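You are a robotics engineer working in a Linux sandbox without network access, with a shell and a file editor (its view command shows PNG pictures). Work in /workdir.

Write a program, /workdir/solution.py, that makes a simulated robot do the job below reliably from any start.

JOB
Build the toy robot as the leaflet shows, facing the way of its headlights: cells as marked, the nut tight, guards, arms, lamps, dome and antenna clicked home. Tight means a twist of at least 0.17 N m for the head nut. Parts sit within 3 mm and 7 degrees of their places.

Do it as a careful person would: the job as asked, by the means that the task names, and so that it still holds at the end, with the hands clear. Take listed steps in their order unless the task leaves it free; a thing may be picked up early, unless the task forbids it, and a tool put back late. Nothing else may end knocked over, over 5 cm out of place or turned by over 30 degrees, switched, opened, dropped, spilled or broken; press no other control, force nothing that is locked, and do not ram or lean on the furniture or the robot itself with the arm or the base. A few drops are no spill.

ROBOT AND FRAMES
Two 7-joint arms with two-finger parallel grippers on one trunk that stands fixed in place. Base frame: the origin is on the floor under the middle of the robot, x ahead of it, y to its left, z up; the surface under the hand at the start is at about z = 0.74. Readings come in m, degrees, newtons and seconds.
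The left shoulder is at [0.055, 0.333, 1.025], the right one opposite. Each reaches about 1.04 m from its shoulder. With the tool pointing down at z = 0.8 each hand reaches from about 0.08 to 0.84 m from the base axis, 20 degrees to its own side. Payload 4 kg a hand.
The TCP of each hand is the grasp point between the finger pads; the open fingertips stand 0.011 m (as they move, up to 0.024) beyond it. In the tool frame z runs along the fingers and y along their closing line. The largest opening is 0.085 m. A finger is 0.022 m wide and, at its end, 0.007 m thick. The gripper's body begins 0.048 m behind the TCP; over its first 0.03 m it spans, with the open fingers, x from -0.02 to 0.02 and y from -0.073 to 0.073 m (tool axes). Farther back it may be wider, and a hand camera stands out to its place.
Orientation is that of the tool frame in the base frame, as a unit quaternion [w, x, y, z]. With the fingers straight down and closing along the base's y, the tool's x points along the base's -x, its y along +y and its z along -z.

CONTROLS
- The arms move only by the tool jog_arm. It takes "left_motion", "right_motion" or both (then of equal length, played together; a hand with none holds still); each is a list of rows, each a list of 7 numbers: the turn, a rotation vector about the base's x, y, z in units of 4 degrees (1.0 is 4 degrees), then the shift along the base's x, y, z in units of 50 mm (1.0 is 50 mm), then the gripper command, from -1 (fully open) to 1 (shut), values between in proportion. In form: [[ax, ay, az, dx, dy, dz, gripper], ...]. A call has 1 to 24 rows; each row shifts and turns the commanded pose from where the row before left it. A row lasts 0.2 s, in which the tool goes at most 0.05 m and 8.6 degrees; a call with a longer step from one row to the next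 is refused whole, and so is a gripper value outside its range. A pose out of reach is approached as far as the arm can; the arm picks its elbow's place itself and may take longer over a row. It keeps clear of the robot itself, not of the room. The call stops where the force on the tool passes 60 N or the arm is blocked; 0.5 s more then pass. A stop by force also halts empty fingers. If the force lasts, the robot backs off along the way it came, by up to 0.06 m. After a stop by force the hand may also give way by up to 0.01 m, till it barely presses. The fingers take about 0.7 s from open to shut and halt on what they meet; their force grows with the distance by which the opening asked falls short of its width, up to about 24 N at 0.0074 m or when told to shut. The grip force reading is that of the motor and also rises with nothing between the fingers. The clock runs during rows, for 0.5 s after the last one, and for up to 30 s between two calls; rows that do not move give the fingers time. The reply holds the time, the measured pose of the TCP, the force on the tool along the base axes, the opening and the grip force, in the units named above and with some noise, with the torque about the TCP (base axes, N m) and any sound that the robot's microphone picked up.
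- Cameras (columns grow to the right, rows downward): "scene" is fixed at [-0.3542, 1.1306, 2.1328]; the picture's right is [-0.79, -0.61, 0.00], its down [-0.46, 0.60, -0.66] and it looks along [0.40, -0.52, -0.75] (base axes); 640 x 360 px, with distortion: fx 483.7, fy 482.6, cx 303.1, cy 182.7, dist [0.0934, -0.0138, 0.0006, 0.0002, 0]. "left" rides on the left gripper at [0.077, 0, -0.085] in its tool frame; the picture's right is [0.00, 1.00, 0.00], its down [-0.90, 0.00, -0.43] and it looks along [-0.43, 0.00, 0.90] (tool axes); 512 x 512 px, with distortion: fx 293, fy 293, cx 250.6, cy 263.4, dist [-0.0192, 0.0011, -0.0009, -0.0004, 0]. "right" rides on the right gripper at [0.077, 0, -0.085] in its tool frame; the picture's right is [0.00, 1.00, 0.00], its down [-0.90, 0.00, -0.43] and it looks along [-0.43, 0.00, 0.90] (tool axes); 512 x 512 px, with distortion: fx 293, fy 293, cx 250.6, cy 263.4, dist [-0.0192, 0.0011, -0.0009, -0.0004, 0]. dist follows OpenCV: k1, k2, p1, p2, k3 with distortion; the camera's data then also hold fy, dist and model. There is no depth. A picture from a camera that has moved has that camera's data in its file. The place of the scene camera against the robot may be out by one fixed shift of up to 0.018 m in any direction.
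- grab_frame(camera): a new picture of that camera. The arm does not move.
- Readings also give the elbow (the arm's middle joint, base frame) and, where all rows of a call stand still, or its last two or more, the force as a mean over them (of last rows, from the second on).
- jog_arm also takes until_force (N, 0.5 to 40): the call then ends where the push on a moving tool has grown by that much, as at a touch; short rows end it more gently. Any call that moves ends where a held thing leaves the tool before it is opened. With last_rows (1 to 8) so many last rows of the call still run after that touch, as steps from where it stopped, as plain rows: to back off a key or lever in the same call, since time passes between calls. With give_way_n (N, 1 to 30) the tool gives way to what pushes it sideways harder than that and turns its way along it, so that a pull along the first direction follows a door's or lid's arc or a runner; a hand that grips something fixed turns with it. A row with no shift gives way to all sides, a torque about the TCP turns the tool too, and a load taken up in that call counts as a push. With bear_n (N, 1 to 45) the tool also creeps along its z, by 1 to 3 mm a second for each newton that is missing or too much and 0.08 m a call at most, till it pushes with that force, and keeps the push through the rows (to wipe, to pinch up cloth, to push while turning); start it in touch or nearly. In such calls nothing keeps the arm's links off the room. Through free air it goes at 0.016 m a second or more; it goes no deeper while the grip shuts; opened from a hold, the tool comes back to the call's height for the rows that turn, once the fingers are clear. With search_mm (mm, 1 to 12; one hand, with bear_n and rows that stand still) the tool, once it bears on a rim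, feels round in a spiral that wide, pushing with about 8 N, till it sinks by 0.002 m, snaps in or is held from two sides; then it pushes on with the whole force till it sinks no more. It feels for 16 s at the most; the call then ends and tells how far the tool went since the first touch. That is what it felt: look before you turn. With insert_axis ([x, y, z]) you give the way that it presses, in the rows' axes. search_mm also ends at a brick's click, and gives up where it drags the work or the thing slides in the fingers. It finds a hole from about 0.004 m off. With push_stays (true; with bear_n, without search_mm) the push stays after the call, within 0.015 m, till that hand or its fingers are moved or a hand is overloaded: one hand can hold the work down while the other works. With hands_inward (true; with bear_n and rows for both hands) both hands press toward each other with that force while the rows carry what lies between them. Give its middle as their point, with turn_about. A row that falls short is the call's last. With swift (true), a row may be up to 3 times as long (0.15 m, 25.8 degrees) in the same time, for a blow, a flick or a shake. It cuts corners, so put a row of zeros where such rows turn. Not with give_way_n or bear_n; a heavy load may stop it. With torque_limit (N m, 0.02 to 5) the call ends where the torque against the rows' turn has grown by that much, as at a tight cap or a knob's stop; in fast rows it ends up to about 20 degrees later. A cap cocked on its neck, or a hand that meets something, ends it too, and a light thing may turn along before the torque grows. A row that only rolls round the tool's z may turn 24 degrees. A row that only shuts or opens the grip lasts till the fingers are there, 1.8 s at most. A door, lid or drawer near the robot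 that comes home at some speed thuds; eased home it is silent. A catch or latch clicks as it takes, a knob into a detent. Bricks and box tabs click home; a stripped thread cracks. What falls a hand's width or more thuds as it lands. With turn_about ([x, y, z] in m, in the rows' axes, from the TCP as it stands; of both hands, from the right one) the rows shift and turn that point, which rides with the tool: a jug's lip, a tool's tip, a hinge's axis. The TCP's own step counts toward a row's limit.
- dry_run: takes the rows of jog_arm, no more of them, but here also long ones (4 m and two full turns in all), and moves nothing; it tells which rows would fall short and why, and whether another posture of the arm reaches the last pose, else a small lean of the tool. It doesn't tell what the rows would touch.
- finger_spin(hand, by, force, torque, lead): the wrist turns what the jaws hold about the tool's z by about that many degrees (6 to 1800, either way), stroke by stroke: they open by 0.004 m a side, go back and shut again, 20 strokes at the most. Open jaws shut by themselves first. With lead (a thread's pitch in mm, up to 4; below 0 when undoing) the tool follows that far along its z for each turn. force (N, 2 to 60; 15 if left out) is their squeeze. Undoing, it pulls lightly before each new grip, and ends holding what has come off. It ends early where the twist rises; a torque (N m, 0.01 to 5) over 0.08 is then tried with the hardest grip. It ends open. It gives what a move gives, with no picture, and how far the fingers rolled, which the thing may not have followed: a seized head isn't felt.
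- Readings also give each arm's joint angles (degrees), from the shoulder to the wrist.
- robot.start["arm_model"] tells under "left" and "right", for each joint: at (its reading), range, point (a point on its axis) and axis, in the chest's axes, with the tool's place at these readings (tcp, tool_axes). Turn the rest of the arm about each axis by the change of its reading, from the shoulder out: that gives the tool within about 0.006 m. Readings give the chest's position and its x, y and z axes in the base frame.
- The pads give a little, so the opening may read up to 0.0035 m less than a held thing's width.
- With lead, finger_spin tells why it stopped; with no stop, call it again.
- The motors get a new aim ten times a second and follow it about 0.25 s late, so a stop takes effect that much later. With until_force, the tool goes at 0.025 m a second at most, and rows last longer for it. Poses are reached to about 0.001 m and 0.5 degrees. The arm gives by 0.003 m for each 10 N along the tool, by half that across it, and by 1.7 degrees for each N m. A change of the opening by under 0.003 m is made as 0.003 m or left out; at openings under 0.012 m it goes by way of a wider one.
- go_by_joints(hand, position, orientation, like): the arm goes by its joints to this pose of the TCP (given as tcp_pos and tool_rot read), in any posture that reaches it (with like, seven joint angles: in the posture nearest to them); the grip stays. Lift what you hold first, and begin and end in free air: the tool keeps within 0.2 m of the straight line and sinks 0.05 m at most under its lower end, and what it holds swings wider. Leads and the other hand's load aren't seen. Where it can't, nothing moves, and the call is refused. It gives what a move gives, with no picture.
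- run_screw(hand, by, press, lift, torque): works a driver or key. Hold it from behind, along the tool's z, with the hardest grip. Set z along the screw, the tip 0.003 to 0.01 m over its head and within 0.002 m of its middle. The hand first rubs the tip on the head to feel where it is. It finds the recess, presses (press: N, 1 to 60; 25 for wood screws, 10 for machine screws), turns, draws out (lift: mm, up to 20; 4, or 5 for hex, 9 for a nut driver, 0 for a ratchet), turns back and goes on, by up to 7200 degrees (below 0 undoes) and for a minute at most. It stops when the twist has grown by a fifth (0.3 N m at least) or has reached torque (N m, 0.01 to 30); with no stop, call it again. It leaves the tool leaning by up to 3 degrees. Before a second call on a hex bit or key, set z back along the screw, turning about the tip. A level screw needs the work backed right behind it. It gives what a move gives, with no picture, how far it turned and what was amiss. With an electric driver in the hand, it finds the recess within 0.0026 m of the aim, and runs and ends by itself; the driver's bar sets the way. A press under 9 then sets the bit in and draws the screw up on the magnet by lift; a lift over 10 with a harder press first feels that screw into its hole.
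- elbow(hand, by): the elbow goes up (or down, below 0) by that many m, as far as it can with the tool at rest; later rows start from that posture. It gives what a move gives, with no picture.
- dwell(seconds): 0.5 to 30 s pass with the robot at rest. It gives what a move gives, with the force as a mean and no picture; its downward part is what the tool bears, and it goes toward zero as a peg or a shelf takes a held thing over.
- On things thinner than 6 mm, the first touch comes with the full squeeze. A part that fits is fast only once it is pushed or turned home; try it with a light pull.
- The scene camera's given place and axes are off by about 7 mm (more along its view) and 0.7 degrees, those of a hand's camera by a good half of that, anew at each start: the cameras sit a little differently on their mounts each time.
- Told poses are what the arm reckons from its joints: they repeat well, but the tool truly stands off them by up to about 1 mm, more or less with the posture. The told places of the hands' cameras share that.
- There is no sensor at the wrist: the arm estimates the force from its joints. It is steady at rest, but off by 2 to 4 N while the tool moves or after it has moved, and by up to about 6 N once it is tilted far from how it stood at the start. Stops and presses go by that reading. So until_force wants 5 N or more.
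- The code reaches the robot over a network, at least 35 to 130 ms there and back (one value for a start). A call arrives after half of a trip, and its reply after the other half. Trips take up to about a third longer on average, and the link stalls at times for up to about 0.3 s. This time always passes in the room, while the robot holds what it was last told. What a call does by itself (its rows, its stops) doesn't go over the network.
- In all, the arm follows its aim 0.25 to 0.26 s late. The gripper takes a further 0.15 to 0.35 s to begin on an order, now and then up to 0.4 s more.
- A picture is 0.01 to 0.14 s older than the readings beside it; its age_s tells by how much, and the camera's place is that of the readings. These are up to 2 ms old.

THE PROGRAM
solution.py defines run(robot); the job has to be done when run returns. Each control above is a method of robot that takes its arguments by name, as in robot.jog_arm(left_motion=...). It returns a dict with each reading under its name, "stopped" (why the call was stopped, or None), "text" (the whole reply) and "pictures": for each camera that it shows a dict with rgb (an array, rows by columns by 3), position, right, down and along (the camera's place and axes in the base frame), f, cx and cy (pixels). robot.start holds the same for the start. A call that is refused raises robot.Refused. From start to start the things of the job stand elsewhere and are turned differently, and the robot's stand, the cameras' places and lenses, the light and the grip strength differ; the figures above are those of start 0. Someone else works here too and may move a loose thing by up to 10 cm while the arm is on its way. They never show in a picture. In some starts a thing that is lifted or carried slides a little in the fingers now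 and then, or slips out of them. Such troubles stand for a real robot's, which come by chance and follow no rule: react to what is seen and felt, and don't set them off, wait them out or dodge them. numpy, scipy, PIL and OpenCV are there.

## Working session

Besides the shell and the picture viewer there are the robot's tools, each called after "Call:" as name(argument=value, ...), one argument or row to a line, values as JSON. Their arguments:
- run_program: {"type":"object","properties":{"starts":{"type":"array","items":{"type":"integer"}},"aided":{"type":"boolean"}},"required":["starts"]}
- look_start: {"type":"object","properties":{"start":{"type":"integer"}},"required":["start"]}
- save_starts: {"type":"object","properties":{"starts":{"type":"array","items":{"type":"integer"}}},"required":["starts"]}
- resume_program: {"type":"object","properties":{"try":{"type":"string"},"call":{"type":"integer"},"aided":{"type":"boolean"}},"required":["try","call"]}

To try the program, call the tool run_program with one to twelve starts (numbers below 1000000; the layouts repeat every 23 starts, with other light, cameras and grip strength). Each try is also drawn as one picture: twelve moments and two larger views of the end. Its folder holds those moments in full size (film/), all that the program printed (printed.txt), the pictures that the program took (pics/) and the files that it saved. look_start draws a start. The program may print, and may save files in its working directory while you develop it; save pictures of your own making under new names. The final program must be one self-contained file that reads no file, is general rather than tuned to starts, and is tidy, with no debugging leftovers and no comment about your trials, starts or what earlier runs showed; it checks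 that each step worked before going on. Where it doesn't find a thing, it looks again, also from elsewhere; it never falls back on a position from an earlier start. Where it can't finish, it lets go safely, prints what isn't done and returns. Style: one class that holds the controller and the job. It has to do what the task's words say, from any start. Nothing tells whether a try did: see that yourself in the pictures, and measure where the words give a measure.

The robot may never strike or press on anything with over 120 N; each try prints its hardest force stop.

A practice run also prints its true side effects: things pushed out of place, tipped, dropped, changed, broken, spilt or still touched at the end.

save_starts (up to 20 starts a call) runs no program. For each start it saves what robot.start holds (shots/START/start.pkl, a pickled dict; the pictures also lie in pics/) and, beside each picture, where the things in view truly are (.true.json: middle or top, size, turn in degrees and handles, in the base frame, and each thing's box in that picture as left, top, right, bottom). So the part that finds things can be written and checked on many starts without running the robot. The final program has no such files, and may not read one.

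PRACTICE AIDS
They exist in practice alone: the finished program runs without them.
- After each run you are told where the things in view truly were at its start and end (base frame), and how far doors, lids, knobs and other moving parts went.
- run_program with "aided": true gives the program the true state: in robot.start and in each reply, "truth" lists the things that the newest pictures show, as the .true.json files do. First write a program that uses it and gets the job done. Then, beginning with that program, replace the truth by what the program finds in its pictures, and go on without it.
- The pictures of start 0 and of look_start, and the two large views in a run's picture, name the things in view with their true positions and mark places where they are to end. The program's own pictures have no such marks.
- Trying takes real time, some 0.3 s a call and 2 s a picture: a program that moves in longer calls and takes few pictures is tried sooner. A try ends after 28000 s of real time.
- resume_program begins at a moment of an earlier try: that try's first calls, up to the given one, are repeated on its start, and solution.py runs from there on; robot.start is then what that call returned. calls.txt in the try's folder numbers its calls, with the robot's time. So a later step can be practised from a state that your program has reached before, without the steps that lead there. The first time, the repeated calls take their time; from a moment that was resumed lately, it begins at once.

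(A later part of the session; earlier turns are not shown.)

```bash
cd /workdir; sed -n 1,380p src/j_job.py
```

```text
# ---------------------------------------------------------------- the controller and the job

SURVEY = [("left", (0.45, 0.52), 100), ("right", (0.45, -0.26), -90), ("right", (0.45, -0.02), -90), ("left", (0.45, 0.27), 90)]
SECOND_SURVEY = [("left", (0.36, 0.38), 180), ("left", (0.62, 0.38), -60), ("right", (0.36, -0.12), 180), ("right", (0.62, -0.14), 60)]
# Where to feel for a seat: along the camera's line of sight, across it, and turned.
PECKS = np.array([(0, 0, 0), (0, 0, 0), (1, 0, 1), (-1, 0, -1), (2, 0, 0), (-2, 0, 0), (0, 1, -1), (0, -1, 1), (1, 1, 0),
                  (-1, -1, 0)]) * (1.1 * MM, 0.9 * MM, 0.015)
PUSHES = (24, 32, 40)
NUT_PITCH, NUT_TORQUE = 1.0, 0.25
TRIES = 12


@functools.lru_cache(8)
def finger_mesh(tenths):
    return mesh(finger_pieces(tenths * 0.1 * MM), 20)


class ToyBuilder:
    """Finds the parts with the hand cameras and fits them in the leaflet's order, checking each one.

    A setback raises RuntimeError; the step is then taken up again from what is seen."""

    def __init__(self, robot):
        self.robot, self.state, self.setbacks = robot, robot.start, (RuntimeError, ValueError, robot.Refused)
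        self.orders = dict.fromkeys(HANDS, -1.0)
        self.mounts = dict.fromkeys(HANDS, MOUNT)
        self.biases = {hand: np.zeros(3) for hand in HANDS}
        self.misreadings = {hand: [] for hand in HANDS}
        self.whites = dict.fromkeys(HANDS, np.full(3, 128.0))
        self.mat, self.leaflet, self.barred = shift(0.48, 0.06, MAT_TOP), [], []
        self.parts = [Record(kind=kind, T=None, last=None, home=None, plain=False, shunned=[], views=[], fast=False)
                      for kind in KINDS.values() for _ in range(kind.count)]
        self.toy, self.located, self.held, self.clicked = {"base": self.parts[0]}, False, None, False

    # ------------------------------------------------------------ moving

    def call(self, control, **arguments):
        """Works a control; tells whether it ran to its end."""
        self.state = getattr(self.robot, control)(**arguments)
        self.clicked |= any(sound in self.state["text"].partition("heard:")[2] for sound in ("snap", "click"))
        if self.held and self.width(self.held.hand) < 0.5 * self.held.width:
            part, self.held = self.held, None
            part.T, part.last = None, (self.tool(part.hand) @ inverse(part.hold))[:3, 3]
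            raise RuntimeError("the %s slipped out of the fingers" % part.kind.name)
        stopped = self.state["stopped"]
        if stopped and self.held and control != "dwell":
            self.call("dwell", seconds=0.5)
        return not stopped

    def reading(self, hand):
        w, *xyz = self.state[hand + "_tool_rot"]
        return pose(self.state[hand + "_tcp_pos"], Rotation.from_quat([*xyz, w]).as_matrix())

    def tool(self, hand):
        return shift(self.biases[hand] + np.mean(self.misreadings[hand], axis=0)) @ self.reading(hand)

    def joints(self, hand):
        return np.array(self.state[hand + "_joint angles"], float)

    def width(self, hand):
        return self.state[hand + "_grip_width"]

    def play(self, hand, steps, **options):
        """Plays steps (a shift and a rotation vector each) as rows; tells whether nothing stopped the hand."""
        rows = []
        for step in np.reshape(steps, (-1, 6)):
            count = 1 + int(max(np.linalg.norm(step[:3]) / 0.049, np.degrees(np.linalg.norm(step[3:])) / 8.5))
            rows += [[*np.degrees(step[3:]) / 4 / count, *step[:3] / 0.05 / count, self.orders[hand]]] * count
        return all(self.call("jog_arm", **{hand + "_motion": rows[k:k + 24]}, **options) for k in range(0, len(rows), 24))

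    def jog(self, hand, poses):
        return self.play(hand, list(map(offset, poses, [self.tool(hand), *poses])))

    def glide(self, hand, goal, stride=0.01):
        return self.jog(hand, between(self.tool(hand), goal, stride))

    def creep(self, hand, goal, stride=0.005, force=8):
        """A straight, slow move that ends at a touch."""
        count = 1 + int(max(np.divide(apart(goal, self.tool(hand)), (stride, 4))))
        return self.play(hand, [offset(goal, self.tool(hand)) / count] * count, until_force=force)

    def settle(self, hand, goal):
        """Takes out what the arm is still off its goal."""
        for _ in range(3):
            if np.any(np.greater(apart(goal, self.tool(hand)), (0.3 * MM, 0.3))):
                self.glide(hand, goal, 0.005)

    def push(self, hand, force, wobble=0.0):
        """Bears down on what is under the hand, circling a little if that brings no click."""
        self.play(hand, np.zeros((10, 6)), bear_n=force, insert_axis=[0, 0, -1])
        if wobble and not self.clicked:
            ring = np.r_[np.zeros((1, 2)), circle(wobble, 8), np.zeros((1, 2))]
            self.play(hand, np.c_[np.diff(ring, axis=0), np.zeros((9, 4))], bear_n=force, insert_axis=[0, 0, -1])

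    def order(self, hand, opening):
        self.orders[hand] = float(np.clip(1 - 2 * opening / 0.085, -1, 1))

    def grip(self, hand, opening):
        self.order(hand, opening)
        self.play(hand, np.zeros(6))

    def back_off(self, hand, distance):
        """Draws the open fingers off what is between them, as far as the arm reaches well."""
        ways = [backed_off(self.tool(hand), share * distance) for share in (1, 0.8, 0.6, 0.4)]
        self.glide(hand, ways[np.argmax(np.r_[postures(hand, ways[:-1])[:, 3] > 14, True])], 0.008)

    def raise_elbow(self, hand):
        if abs(swivel(hand, self.joints(hand))) > 12:
            self.call("elbow", hand=hand, by=0.3)

    def untangle(self, hand, room, loads):
        """Takes a hand out into the open and up, and from there its arm into the usual posture, by its joints."""
        for _, tool in exits(room, hand, self.tool(hand), *loads[:2])[:1]:
            self.glide(hand, tool, 0.014)
        self.glide(hand, shift(max(1.09 - self.tool(hand)[2, 3], 0) * UP) @ self.tool(hand), 0.02)
        if self.tool(hand)[2, 3] > 1.0:
            goal = pose((0.42, 0.07 + 0.22 * SIDE[hand], 1.15), downward(180))
            with contextlib.suppress(self.robot.Refused):
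                self.call("go_by_joints", hand=hand, position=goal[:3, 3].tolist(), like=postures(hand, goal)[0].tolist(),
                          orientation=np.roll(Rotation.from_matrix(goal[:3, :3]).as_quat(), 1).tolist())

    def travel(self, hand, goal, opening=0.085):
        """Goes to a pose in free air, round what stands between; tells whether it got there. An empty hand takes on
        the opening on its way."""
        self.raise_elbow(hand)
        holding = self.held and self.held.hand == hand
        widths = self.width(hand), self.width(hand) if holding else opening
        loads = [hand_points(widths[0]), hand_points(*widths), hand_points(widths[1])]
        if holding:
            loads = [np.r_[points, moved(inverse(self.held.hold), self.held.kind.shape.cloud[::7])] for points in loads]
        room, astray = self.room(self.held, parked=False), np.abs(self.joints(hand) - postures(hand, self.tool(hand))).max()
        plan = lambda: route(room, hand, self.joints(hand), self.tool(hand), goal, loads)
        legs = None if astray > 120 else plan()
        if not legs and astray > 25:
            self.untangle(hand, room, loads)
            legs = plan()
        for k, leg in enumerate(legs or ()):
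            if k == 1 and not holding:
                self.order(hand, opening)
            if k > 1:
                self.raise_elbow(hand)
            if apart(leg[-1], self.tool(hand))[0] > 0.5 * MM or len(leg) > 1 or k == 1:
                if not self.jog(hand, leg) or apart(leg[-1], self.tool(hand))[0] > 0.02:
                    return False
        return bool(legs) and np.all(np.less(apart(goal, self.tool(hand)), (8 * MM, 5)))

    def parked(self, hand):
        return apart(self.tool(hand), PARKS[hand])[0] < 0.01

    def park(self, hand):
        return any(self.parked(hand) or self.travel(hand, PARKS[hand]) for _ in range(3))

    def reach(self, hand, goal, opening=0.085):
        """Parks the other hand and takes this one to a pose from which it sets to work."""
        if not (self.park(OTHER[hand]) and self.travel(hand, relaxed(hand, goal), opening)):
            self.barred.append((hand, goal[:2, 3]))
            raise RuntimeError("the %s hand found no way" % hand)

    # ------------------------------------------------------------ seeing

    def bodies(self, *but):
        parts = [part for part in self.parts if part.T is not None and not any(part is other for other in but)]
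        return self.leaflet + [(STANDS, self.mat)] + [(part.kind.shape, part.T) for part in parts]

    def loose(self, kind):
        return [p for p in self.parts if p.kind is kind and not any(p is other for other in self.toy.values())]

    def room(self, *but, parked=True):
        joints = {hand: postures(hand, PARKS[hand]) if parked else self.joints(hand) for hand in HANDS}
        floor = MAT_TOP + (0.06 if self.located else 0.27)
        return room_round(self.mat, self.bodies(*but), joints, floor=floor, barred=self.barred, laden=bool(self.held))

    def view_of(self, hand, picture):
        matrix = np.array([[picture["f"], 0, picture["cx"]], [0, picture["fy"], picture["cy"]], [0, 0, 1]])
        warp = cv2.initUndistortRectifyMap(matrix, np.array(picture["dist"]), None, matrix, picture["rgb"].shape[1::-1], cv2.CV_32FC1)
        axes = Rotation.from_matrix(np.transpose([picture[k] for k in ("right", "down", "along")])).as_matrix()
        told = pose(picture["position"], axes) @ inverse(MOUNT)
        self.misreadings[hand].append(told[:3, 3] - self.reading(hand)[:3, 3])
        tool = shift(self.biases[hand]) @ told
        view = Record(image=cv2.remap(picture["rgb"], *warp, cv2.INTER_CUBIC, borderMode=cv2.BORDER_REPLICATE),
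                      focal=matrix.diagonal()[:2], centre=matrix[:2, 2], hand=hand, told=told, tool=tool,
                      camera=tool @ self.mounts[hand], fingers=finger_mesh(round(self.width(hand) / MM * 10)),
                      white=self.whites[hand], slack=0.4 * MM, play=np.zeros(7))
        view.tones = colour_index(view, view.image).astype(np.int32)
        return view

    def look(self, hand):
        self.call("dwell", seconds=0.5)
        return self.view_of(hand, self.robot.grab_frame(camera=hand)["pictures"][hand])

    def look_at(self, point, distance, directions, hands=HANDS):
        """A list with a view of the point, along one of the directions if possible; empty if no hand gets there."""
        room = self.room()
        options = [(cost + 0.5 * (not self.parked(OTHER[hand])), hand, tool)
                   for hand in hands for tool, cost in zip(*viewpoints(room, hand, point, distance, directions))]
        for cost, hand, tool in sorted(options, key=lambda option: option[0])[:4]:
            if np.isfinite(cost) and self.park(OTHER[hand]) and self.travel(hand, tool):
                return [self.look(hand)]
        return []

    def look_round(self, places):
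        """Views of the bench from above."""
        views = []
        for hand, (x, y), yaw in places:
            if abs(y - self.tool(OTHER[hand])[1, 3]) < 0.35:
                self.park(OTHER[hand])
            if self.travel(hand, pose((x, y, 1.06), downward(yaw))):
                views.append(self.look(hand))
        return views

    def whiten(self, views):
        for hand in HANDS:
            self.whites[hand] = whiteness([view for view in views if view.hand == hand])
        for view in views:
            view.white = self.whites[view.hand]
            view.tones = colour_index(view, view.image).astype(np.int32)

    def take_bearings(self):
        """Finds the mat, the leaflet and the base, and calibrates the cameras on them; gives the views."""
        base, self.located = self.toy["base"], False
        views = [self.look(hand) for hand in HANDS] + self.look_round(SURVEY)
        self.whiten(views)
        self.mounts, self.biases = calibrate(views, [], (28, 20, 12, 6, 3))
        self.mat = find_mat(views).T
        self.leaflet = list(itertools.product((LEAFLET, LEAFLET_FOOT), [find_leaflet(views, self.mat).T]))
        if not self.find(base, views, SIDES[:1]) and not self.find(base, views + self.look_round(SECOND_SURVEY), SIDES[:1]):
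            raise RuntimeError("the base was not found")
        self.located = True
        for hand, yaw, descent in (("left", 60, 72), ("left", 5, 55), ("right", -5, 55), ("right", -60, 72)):
            views += self.look_at(moved(base.T, (0, 0, 0.05)), 0.34, slope(yaw, descent), [hand])
        self.whiten(views)
        mark = Record(shape=base.kind.shape)
        mark.T, mark.prior = footing(base.T, self.mat, 0.02, 5, 0.14)
        self.mounts, self.biases = calibrate(views, [mark], (8, 6, 4, 3, 2, 1.5))
        fits = [judged(mark.shape, mark.T, certainty(0.001, 0.3), [view], [], (2,)) for view in views[2:]]
        self.fits = fits
        if any(found.seen > 200 and found.merit < 0.4 for found in fits):
            raise RuntimeError("the base has not stayed where it was")
        base.T, base.views = mark.T, views
        self.mat = fit(MAT, self.mat, certainty((0.01, 0.01, 1e-4), (0.02, 0.02, 2)), views, self.bodies(), (3, 2)).T
        return views

    def survey(self):
        """Finds all the parts afresh."""
        for part in self.parts:
            part.T = None
        base, views = self.toy["base"], self.take_bearings()
        missing = [part for part in self.parts[1:] if not self.find(part, views, part.kind.common)]
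        if missing:
            views = views + self.look_round(SECOND_SURVEY)
        for part in missing:
            self.find(part, views, part.kind.sides)
        base.plain = twin_proof(base.kind, base.T, views, self.bodies(base)) > 2
        self.study(base)
        return True

    def find(self, part, views, sides):
        """Searches views for a part; gives the merit of the find, or zero."""
        found = search(part.kind, views, self.bodies(part), self.mat, sides)
        part.T, part.plain, part.views = found.T if found.merit > 0.55 else None, found.lead > 1, views
        return found.merit * (part.T is not None)

    def recover(self, part):
        """Looks for a lost part: round the place where it was last, all over the bench, then behind the toy."""
        near = lambda point, yaws: sum((self.look_at(np.r_[point[:2], MAT_TOP], 0.33, slope(yaw, 66)) for yaw in yaws), [])
        views, foot = [], self.toy["base"].T[:3, 3]
        spots = [home[:3, 3] for home in stand_of(part.kind, self.mat)] if part.last is None else [part.last]
        for more in (lambda: sum((near(spot, (-70, 70)) for spot in spots), []), lambda: self.look_round(SURVEY),
                     lambda: self.look_round(SECOND_SURVEY), lambda: near(foot + (0.09, 0, 0), (-110, 110))):
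            views = views + more()
            if views and self.find(part, views, part.kind.sides) > 0.8:
                break
        if part.T is None:
            raise RuntimeError("the %s was not found" % part.kind.name)

    def inspect(self, part, view):
        """Refines a loose part's pose with a close view; earlier views count as long as that one bears them out."""
        kind, others = part.kind, self.bodies(part)
        middle = moved(part.T, kind.shape.middle)
        views = [view] + sorted(part.views, key=lambda old: np.linalg.norm(old.camera[:3, 3] - middle))[:5]
        for old in views[1:]:
            old.slack = 1.5 * MM
        mark_free(views, others, self.mat)
        found = borne = identify(kind, middle, [view], others, self.mat, kind.sides, [part.T])
        if part.views:
            joint = identify(kind, middle, views, others, self.mat, kind.sides, [part.T, found.T])
            rival = judged(kind.shape, joint.T, joint.information, [view], others, (2, 1.5))
            found, borne, views = (joint, rival, views) if lead_of(found, [rival]) < 1.5 else (found, found, [view])
        if borne.merit < (0.5 if borne.score > 0 else 0.7):
            part.T, part.last = None, middle
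            raise RuntimeError("the %s is not where it was" % kind.name)
        part.plain = found.lead > 1 or part.plain and len(views) > 1 and difference(kind, found.T, part.T) < 30
        if kind.name == "panel" and found.T[2, 0] < -0.7:  # its back doesn't show which edge is its top
            found.T, part.plain = min(found.T @ PANEL_TURNS, key=lambda T: apart(T, part.T)[1]), found.merit > 0.9
        part.T, part.views = nearest_alike(kind, found.T, part.T), views

    def study(self, part):
        """Looks at a loose part from more sides until it is plain which way it lies."""
        shape = part.kind.shape
        axis = part.T[:3, 0 if abs(part.T[2, 2]) > 0.7 else 2]
        for turns in (0, 90, 45) if part.kind.name in TWINS else (90, 0):
            if not part.plain:
                sights = [slope(bearing(axis) + turns + back, 50) for back in (0, 180)]
                for view in self.look_at(moved(part.T, shape.middle), 0.2 + shape.radius, sights):
                    self.inspect(part, view)

    def assembly(self):
        """The toy as one shape, and the bodies round it."""
        origin, parts = inverse(self.toy["base"].T), self.toy.values()
        return joined([(part.kind.shape, origin @ part.T) for part in parts]), self.bodies(*parts)

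    def place_toy(self, T):
        change, self.located = T @ inverse(self.toy["base"].T), True
        for part in self.toy.values():
            part.T = change @ part.T

    def locate(self):
        """Searches the bench for the toy, if that was lost."""
        views = []
        for places in (SURVEY, SECOND_SURVEY):
            if not self.located:
                views += self.look_round(places)
                whole, others = self.assembly()
                found = search(Record(**{**vars(KINDS["base"]), "shape": whole}), views, others, self.mat, SIDES[:1])
                if found.merit > 0.5:
                    self.place_toy(found.T)
        if not self.located:
            raise RuntimeError("the toy was not found")

    def track(self, view, parent):
        """Brings the toy's pose, and that of one of its parts, into line with a view."""
        base, (whole, others), view.slack = self.toy["base"], self.assembly(), 0.05 * MM
        found = judged(whole, *footing(base.T, self.mat, 0.002, 0.5), [view], others, (6, 3, 2, 1.5))
        if found.merit < 0.7:
            guess, prior = footing(base.T, self.mat, 0.006, 4)
            other = max((judged(whole, guess, prior, [view], others, (10, 6, 3, 2, 1.5), nudged(base.T, np.r_[xy, 0, 0, 0, yaw]))
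                         for xy in circle(4 * MM, 4) for yaw in (-0.04, 0.04)), key=lambda found: found.score)
            found = other if lead_of(other, [found]) > 2 else found
        if found.merit < 0.35 and found.seen > 100:
            self.located = False
            raise RuntimeError("the toy is not where it was")
        self.place_toy(found.T)
        if parent is not base:
            found = fit(parent.kind.shape, parent.T, certainty(0.0005, (0.4, 0.4, 1.5)), [view], self.bodies(parent), (3, 2, 1.5))
            if found.match > 0.3:
                parent.T = found.T

    def regard_held(self, view, doubt=False):
        """Measures how the part sits in the fingers; in doubt, it may have swung."""
        part, view.slack = self.held, 0.05 * MM
        found = in_fingers(part.kind.shape, part.hold, part.width, view, self.bodies(part), doubt)
        part.T = found.T if found.merit > 0.4 else view.tool @ inverse(part.hold)
        part.hold = inverse(part.T) @ view.tool
        if found.merit <= 0.4 and found.seen > 60:
            raise RuntimeError("the %s is not seen in the fingers" % part.kind.name)

    def measure(self, step, views):
        """Where the views show the part of a step, at or over its seat."""
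        part = self.toy[step.label]
        seat = nearest_alike(step.kind, self.toy[step.parent].T @ step.seat, part.T)
        return on_seat(step.kind.shape, seat, step.depth, (3 + 1.5 * part.fast) * MM, views, self.bodies(part))

    def check(self, step, part, views):
        """Measures a part that was let go on the toy, with more looks if need be; tells whether it sits in its seat."""
        seat, found = self.toy[step.parent].T @ step.seat, Record(merit=0)
        for yaw in (None, 50, -50):
            if yaw is not None:
                middle = moved(seat, step.kind.shape.middle)
                inward = (self.toy["base"].T[:3, 3] - middle)[:2]
                views = views + self.look_at(middle, 0.23, slope(yaw + bearing(inward) * (np.linalg.norm(inward) > 0.01), 45))
            if views:
                self.track(views[-1], self.toy[step.parent])
                found = self.measure(step, views)
                if found.merit > 0.6 and found.evidence > 40 and (found.lead > 1 or step.click and found.home):
                    break
        if found.merit < 0.4:
            del self.toy[step.label]
            part.T, part.last = None, seat[:3, 3]
```

```bash
cd /workdir; sed -n 380,741p src/j_job.py
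```

```text
            part.T, part.last = None, seat[:3, 3]
            raise RuntimeError("the %s is not on the toy" % step.label)
        seat = nearest_alike(step.kind, self.toy[step.parent].T @ step.seat, part.T)
        part.T = fit(step.kind.shape, seat, certainty(0.0006, (0.5, 0.5, 2)), views, self.bodies(part), (3, 2, 1.5)).T if found.home else found.T
        return found.home and (found.lead > 1 or part.fast or not step.top)

    def review(self):
        """Looks the toy over; gives the steps whose outer parts are seen to be off their seats."""
        views, doubtful = [], []
        for yaw in (70, -70, 50, -50):
            for view in self.look_at(moved(self.toy["base"].T, (0, 0, 0.16)), 0.27, slope(yaw, 50)) if len(views) < 2 else ():
                with contextlib.suppress(RuntimeError):
                    self.track(view, self.toy["base"])
                    views.append(view)
                self.locate()
        for step in STEPS:
            if step.click or step.parent != "base":
                found = self.measure(step, views)
                if found.evidence > 40 and (found.merit < 0.4 or found.lead > 1.5 and not found.home):
                    doubtful.append(step)
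        return doubtful

    # ------------------------------------------------------------ handling

    def grasp(self, part, move):
        """Goes down on a part and shuts the fingers on it."""
        hand, tool = move.hand, part.T @ move.hold
        self.glide(hand, backed_off(tool, 0.045))
        self.creep(hand, tool)
        if apart(self.tool(hand), tool)[0] < 2.5 * MM:
            self.settle(hand, tool)
            self.grip(hand, 0)
            if -4 * MM < self.width(hand) - move.width < 3 * MM:
                part.hold, part.hand, part.width, part.fast = move.hold, hand, self.width(hand), False
                self.held, self.clicked = part, False
                return
            self.grip(hand, move.opening)
        self.back_off(hand, 0.055)
        part.views = []
        raise RuntimeError("the fingers missed the %s" % part.kind.name)

    def take(self, part, move):
        """Picks a loose part up as planned."""
        hand, tool = move.hand, move.start @ move.hold
        part.T = move.start
        part.shunned.append((hand, tool))
        self.reach(hand, backed_off(tool, 0.055), move.opening)
        self.inspect(part, self.look(hand))
        if np.any(np.greater(apart(part.T, move.start), (5 * MM, 7))):
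            part.shunned.pop()
            raise RuntimeError("the %s lies otherwise than planned" % part.kind.name)
        self.grasp(part, move)
        if part.home is None or part.kind.name not in HOMES:
            part.home = part.T
        self.glide(hand, shift(0.025 * UP) @ self.tool(hand), 0.006)

    def let_go(self, spare=0.0):
        part, self.held = self.held, None
        part.T = self.tool(part.hand) @ inverse(part.hold)
        self.grip(part.hand, openings(part.width + 0.3 * MM)[1])
        self.order(part.hand, openings(part.width + 0.3 * MM)[1] + spare)
        self.back_off(part.hand, 0.045)

    def set_down(self, goal):
        """Leaves the held part on the mat."""
        part, hand, shape = self.held, self.held.hand, self.held.kind.shape
        self.reach(hand, shift(0.03 * UP) @ goal @ part.hold)
        with contextlib.suppress(RuntimeError):
            self.regard_held(self.look(hand))
        self.settle(hand, shift(0.02 * UP) @ goal @ part.hold)
        self.creep(hand, goal @ part.hold)
        self.let_go()
        upright = aligning(goal[:3, :3] @ side_of(goal)[2, :3], UP) @ goal
        part.T, part.views = standing(shape, upright, np.r_[moved(goal, shape.middle)[:2], MAT_TOP]), []
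        self.inspect(part, self.look(hand))

    def put_aside(self):
        """Frees the hand: its part goes back into its stand, or onto a free place of the mat."""
        part, room = self.held, self.room(self.held)
        choices = [landings(part.kind, SIDES, free_spot(room), lambda rest: 0.0), [(part.home[None], 0.0)]]
        for goals, fines in itertools.chain(*choices[::-1 if part.kind.name in HOMES else 1]):
            costs = station_costs(room, goals @ part.hold, part.width, openings(part.width)[1], 0.03)[HANDS.index(part.hand)] + fines
            if np.isfinite(costs.min()):
                return self.set_down(goals[np.argmin(costs)])
        raise RuntimeError("there is no place for the %s" % part.kind.name)

    def drag(self, part):
        """Draws a part that the fingers can't get round a little way into the open, under their shut tips."""
        points = moved(part.T, part.kind.shape.cloud)
        top = points[np.argmax(points[:, 2] - 0.1 * np.linalg.norm((points - points.mean(0))[:, :2], axis=1))]
        plan, way = best_press(self.room(), shift(top)), way_out(self.room(part), self.mat, points)
        if np.isfinite(plan.cost):
            self.reach(plan.hand, shift(0.03 * UP) @ plan.tool, 0.0)
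            self.creep(plan.hand, shift(-4 * MM * UP) @ plan.tool, 0.003)
            self.play(plan.hand, [np.r_[way / 7, 0, 0, 0]] * 7, bear_n=7, insert_axis=[0, 0, -1])
            self.glide(plan.hand, shift(0.04 * UP) @ self.tool(plan.hand), 0.006)
            part.T, part.last = None, top + way

    def best_fitting(self, step, part, room, T):
        """The best move from T to a step's seat; a panel that lies flat goes to the other hand, for an onward move."""
        direct = lambda T, hands: best_move(part, room, T, *seats(step, self.toy[step.parent].T), step.depth + 5 * MM, True, hands)
        if step.label != "panel" or T[2, 2] > 0.9:
            return direct(T, HANDS)
        moves = [best_move(part, room, T, meetings(taker), np.zeros(2), 0, False, [OTHER[taker]]) for taker in HANDS]
        for move, taker in zip(moves, HANDS):
            if np.isfinite(move.cost):
                move.onward = direct(move.goal, [taker])
                move.cost = (move.cost + move.onward.cost) / 2
        return min(moves, key=lambda move: move.cost)

    def hand_over(self, move):
        """Passes the panel to the other hand, which first reads from its face which edge is its top; gives that hand's move."""
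        part, giver, onward = self.held, move.hand, move.onward
        self.reach(giver, move.goal @ aligning(onward.hold[:3, 2], -UP) @ part.hold)
        self.regard_held(self.look(giver))
        if not self.travel(onward.hand, part.T @ onward.hold @ shift(-0.13 * UP), onward.opening):
            raise RuntimeError("the hands found no way to meet")
        view = self.look(onward.hand)
        fits = [judged(part.kind.shape, T, certainty(0.002, 2), [view], []) for T in part.T @ PANEL_TURNS]
        best = np.argmax([found.score for found in fits])
        if lead_of(fits[best], fits[:1]) > 1.5:
            part.hold = inverse(PANEL_TURNS[best]) @ part.hold
            raise RuntimeError("the panel is held by the wrong end")
        self.grasp(part, onward)
        self.grip(giver, move.opening)
        self.glide(giver, self.tool(giver) @ shift(-0.12 * UP))
        return onward

    def fetch(self, step):
        """Takes a part for a step, by way of the mat if it can't go on the toy as it lies; gives the move."""
        for _ in range(4):
            plans = []
            for part in self.loose(step.kind):
                if part.T is None:
                    self.recover(part)
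                self.study(part)
                plans.append((self.best_fitting(step, part, self.room(part), part.T), part))
            move, part = min(plans, key=lambda plan: plan[0].cost)
            detour, room = Record(cost=np.inf), self.room(part)
            if move.cost > 6.5:
                onward = lambda T: self.best_fitting(step, part, room, T).cost
                detour = best_stopover(part, room, free_spot(self.room()), side_of(step.seat), move.cost, onward)
            if np.isfinite(detour.cost):
                self.take(part, detour)
                part.shunned = []
                self.set_down(detour.goal)
            elif np.isfinite(move.cost):
                self.take(part, move)
                return self.hand_over(move) if hasattr(move, "onward") else move
            else:
                self.drag(part)
                break
        raise RuntimeError("no hand can fit the %s as it lies" % step.label)

    def over(self, step, height, peck=(0, 0, 0)):
        """The tool pose that has the held part at a height over its seat, a peck (x, y, yaw) aside."""
        parent = self.toy[step.parent].T
        return nudged(parent @ self.held.seat, np.r_[parent[:3, :3] @ (*peck[:2], height), 0, 0, peck[2]]) @ self.held.hold

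    def height(self, step):
        """How high the held part is over its seat."""
        return ((self.tool(self.held.hand) - self.over(step, 0)) @ inverse(self.held.hold))[2, 3]

    def aim_at(self, step, move):
        """Notes in which of its alike poses, and from how high, the held part is to go into its seat."""
        part, parent = self.held, self.toy[step.parent].T
        part.seat, part.planned = nearest_alike(step.kind, step.seat, inverse(parent) @ move.goal), move.hold
        part.drop = step.drops[np.argmin(np.abs(step.drops - (move.goal - parent @ step.seat)[2, 3]))]

    def align(self, step, doubt=False):
        """Measures the held part and the toy in one picture, and makes sure that the hand still has room at the seat."""
        part, view = self.held, self.look(self.held.hand)
        self.regard_held(view, doubt)
        self.track(view, self.toy[step.parent])
        if np.any(np.greater(apart(part.hold, part.planned), (3 * MM, 4))):
            drops = step.drops[step.drops >= part.drop]
            tools = np.array([self.over(step, drop + 2 * MM) for drop in drops])
            drops = drops[np.isfinite(crowding(self.room(part), [(hand_points(part.width), (np.inf,))], tools))]
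            if not len(drops):
                raise RuntimeError("the %s has shifted too far in the fingers" % part.kind.name)
            part.drop = drops[0]

    def lower(self, step, peck):
        """Lowers the held part till it is in its seat or meets something. An arm swings in the fingers instead of
        pushing back, so its entry is seen, not felt."""
        hand, drop = self.held.hand, self.held.drop
        floor, probe = drop or -1.5 * MM, (3.5 if step.swings else 6) * MM
        entered = max(min(self.height(step) - 2 * MM, step.depth) - probe, floor)
        for stage, (target, stride, force) in enumerate(((entered, 0.002, 6), (drop + 4 * MM, 0.005, 12), (floor, 0.002, 8))):
            if target < self.height(step) - 0.3 * MM:
                self.creep(hand, self.over(step, target, peck), stride, force)
            if step.swings and stage == 0:
                self.align(step, doubt=True)
            if self.height(step) > target + 1.8 * MM:
                return

    def insert(self, step):
        """Lowers the held part into its seat, feeling round for the way if it meets a rim."""
        hand, height = self.held.hand, step.depth
        self.align(step)
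        if step.gate.any():
            self.glide(hand, self.over(step, height + 5 * MM, step.gate))
        sight = (inverse(self.toy[step.parent].T) @ self.tool(hand) @ MOUNT)[:, 2]
        for peck in moved(turn(2, bearing(sight)), PECKS):
            self.settle(hand, self.over(step, height + 3 * MM))
            self.align(step)
            self.settle(hand, self.over(step, height + 2 * MM, peck))
            self.lower(step, peck)
            if self.height(step) < self.held.drop + step.proud:
                return
            height = self.height(step) if self.height(step) < step.depth - 8 * MM else step.depth
        raise RuntimeError("the %s did not go in" % step.label)

    def withdraw(self, step):
        """Draws the held part off its seat."""
        rise = step.depth + 5 * MM - self.height(step)
        if rise > 0:
            self.glide(self.held.hand, shift(rise * UP) @ self.tool(self.held.hand), 0.006)
            aside = self.toy[step.parent].T[:3, :3] @ step.gate
            self.glide(self.held.hand, shift(aside + 5 * MM * UP) @ self.tool(self.held.hand))

    def tighten(self, step):
        """Starts the held nut on its thread and spins it till it is tight, with the finger tips kept off the head."""
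        part, hand, lowest = self.held, self.held.hand, self.over(step, 3.5 * MM)[2, 3]
        strokes = int(np.clip((160 - SIDE[hand] * self.joints(hand)[6]) / 8, 1, 24))
        self.play(hand, [(0, 0, 0, 0, 0, -np.radians(8))] * strokes, bear_n=5, insert_axis=[0, 0, -1], torque_limit=0.15)
        self.held = None
        for _ in range(6):
            self.call("finger_spin", hand=hand, by=720, lead=NUT_PITCH, torque=NUT_TORQUE, force=20)
            part.fast = "torque asked" in str(self.state["stopped"])
            if part.fast or self.width(hand) < 0.8 * part.width:
                break
            if self.tool(hand)[2, 3] < lowest:
                self.order(hand, self.width(hand))
                self.glide(hand, shift((lowest - self.tool(hand)[2, 3]) * UP) @ self.tool(hand))
        self.held = part

    def press(self, step, part):
        """Presses on a part with the shut fingers till it clicks, or has slid home; gives a list with a view of it."""
        parent, seen, rise = self.toy[step.parent], part.T, step.depth + 6 * MM
        part.T = nearest_alike(step.kind, parent.T @ step.seat, seen)
        plan, part.T = best_press(self.room(), part.T @ shift(step.top * UP)), seen
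        if np.isinf(plan.cost):
            return []
        hand, on_parent, self.clicked = plan.hand, inverse(parent.T) @ plan.tool, False
        self.reach(hand, shift((rise + 0.02) * UP) @ plan.tool, 0.0)
        self.track(self.look(hand), parent)
        tool = parent.T @ on_parent
        over = lambda: self.tool(hand)[2, 3] - tool[2, 3]
        done = lambda: self.clicked if step.click else over() < 3 * MM
        self.settle(hand, shift(rise * UP) @ tool)
        self.creep(hand, shift(-2 * MM * UP) @ tool, 0.003)
        for force in PUSHES if step.click else (14,):
            if not done() and over() > -4 * MM:
                self.push(hand, force, 0.7 * MM)
        part.fast = done()
        self.glide(hand, shift(0.04 * UP) @ tool)
        return [self.look(hand)]

    def retake(self, step, part):
        """Takes a part that sits askew off the toy again; gives the move that puts it back."""
        move = self.best_fitting(step, part, self.room(part), part.T)
        if np.isinf(move.cost):
            raise RuntimeError("no hand can take the %s again" % step.label)
        part.T = move.start
        self.reach(move.hand, backed_off(move.start @ move.hold, 0.055), move.opening)
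        self.grasp(part, move)
        del self.toy[step.label]
        if step.label == "nut":
            self.held = None
            self.call("finger_spin", hand=move.hand, by=-1800, lead=-NUT_PITCH, force=25)
            self.grip(move.hand, 0)
            self.held = part
        self.aim_at(step, move)
        self.withdraw(step)
        return move

    def place(self, step, move):
        """Fits the held part and lets go of it; gives a list with a view of it."""
        part, hand = self.held, self.held.hand
        self.aim_at(step, move)
        part.shunned = [*part.shunned, (hand, move.goal @ move.hold)]
        hover = lambda: self.over(step, step.hover, 2 * step.gate)
        self.park(OTHER[hand])
        if len(self.toy) == 1 and self.travel(hand, relaxed(hand, shift(0.18 * UP) @ hover())):
            self.track(self.look(hand), self.toy["base"])  # the bare base is a loose thing, and may have been moved
        self.reach(hand, hover())
        try:
            self.insert(step)
            for k, force in enumerate(PUSHES[:2] if step.click and not step.swings else ()):
                if not self.clicked:
                    self.push(hand, force, 0.7 * MM * k)
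        except RuntimeError:
            if self.held:
                self.withdraw(step)
            else:
                self.toy[step.label], part.T, part.fast = part, self.toy[step.parent].T @ part.seat, self.clicked and step.click
            raise
        part.fast = self.clicked and step.click
        if step.label == "nut":
            self.tighten(step)
        self.toy[step.label] = part
        self.let_go()
        return [self.look(hand)]

    def mount(self, step):
        """One go at a step, from whatever the last one left; tells whether its part is now seen to be home."""
        self.locate()
        if self.held:
            self.put_aside()
        views = [] if step.label in self.toy else self.place(step, self.fetch(step))
        part = self.toy[step.label]
        seated = self.check(step, part, views)
        for _ in range(2):
            if step.top and not (part.fast if step.click else seated):
                seated = self.check(step, part, self.press(step, part))
        if part.fast if step.click else seated and (part.fast or step.label != "nut"):
            return True
        self.place(step, self.retake(step, part))
        return False

    def persist(self, label, attempt, *arguments):
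        """Makes attempts till one succeeds; tells whether one did."""
        self.barred = []
        for _ in range(TRIES):
            try:
                if attempt(*arguments):
                    return True
            except self.setbacks as setback:
                print("%s: %s" % (label, setback))
        return False

    def clear_away(self):
        """Sets down what is held and takes both hands away from the toy."""
        for _ in range(2):
            if self.held:
                with contextlib.suppress(*self.setbacks):
                    self.put_aside()
        if self.held:
            with contextlib.suppress(*self.setbacks):
                self.creep(self.held.hand, shift(-0.35 * UP) @ self.tool(self.held.hand))
                self.let_go()
        for hand in HANDS * 2:
            self.park(hand)

    def build(self):
        """Does the job; gives the labels of the steps that are not done."""
        remaining = list(STEPS)
        for again in (True, False) if self.persist("survey", self.survey) else ():
            while remaining and self.persist(remaining[0].label, self.mount, remaining[0]):
                del remaining[0]
            if remaining or not again:
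                break
            with contextlib.suppress(*self.setbacks):
                remaining = self.review()
        self.clear_away()
        return [step.label for step in remaining]


def run(robot):
    remaining = ToyBuilder(robot).build()
    print("Not done: " + ", ".join(remaining) if remaining else "The toy robot is built.")
```

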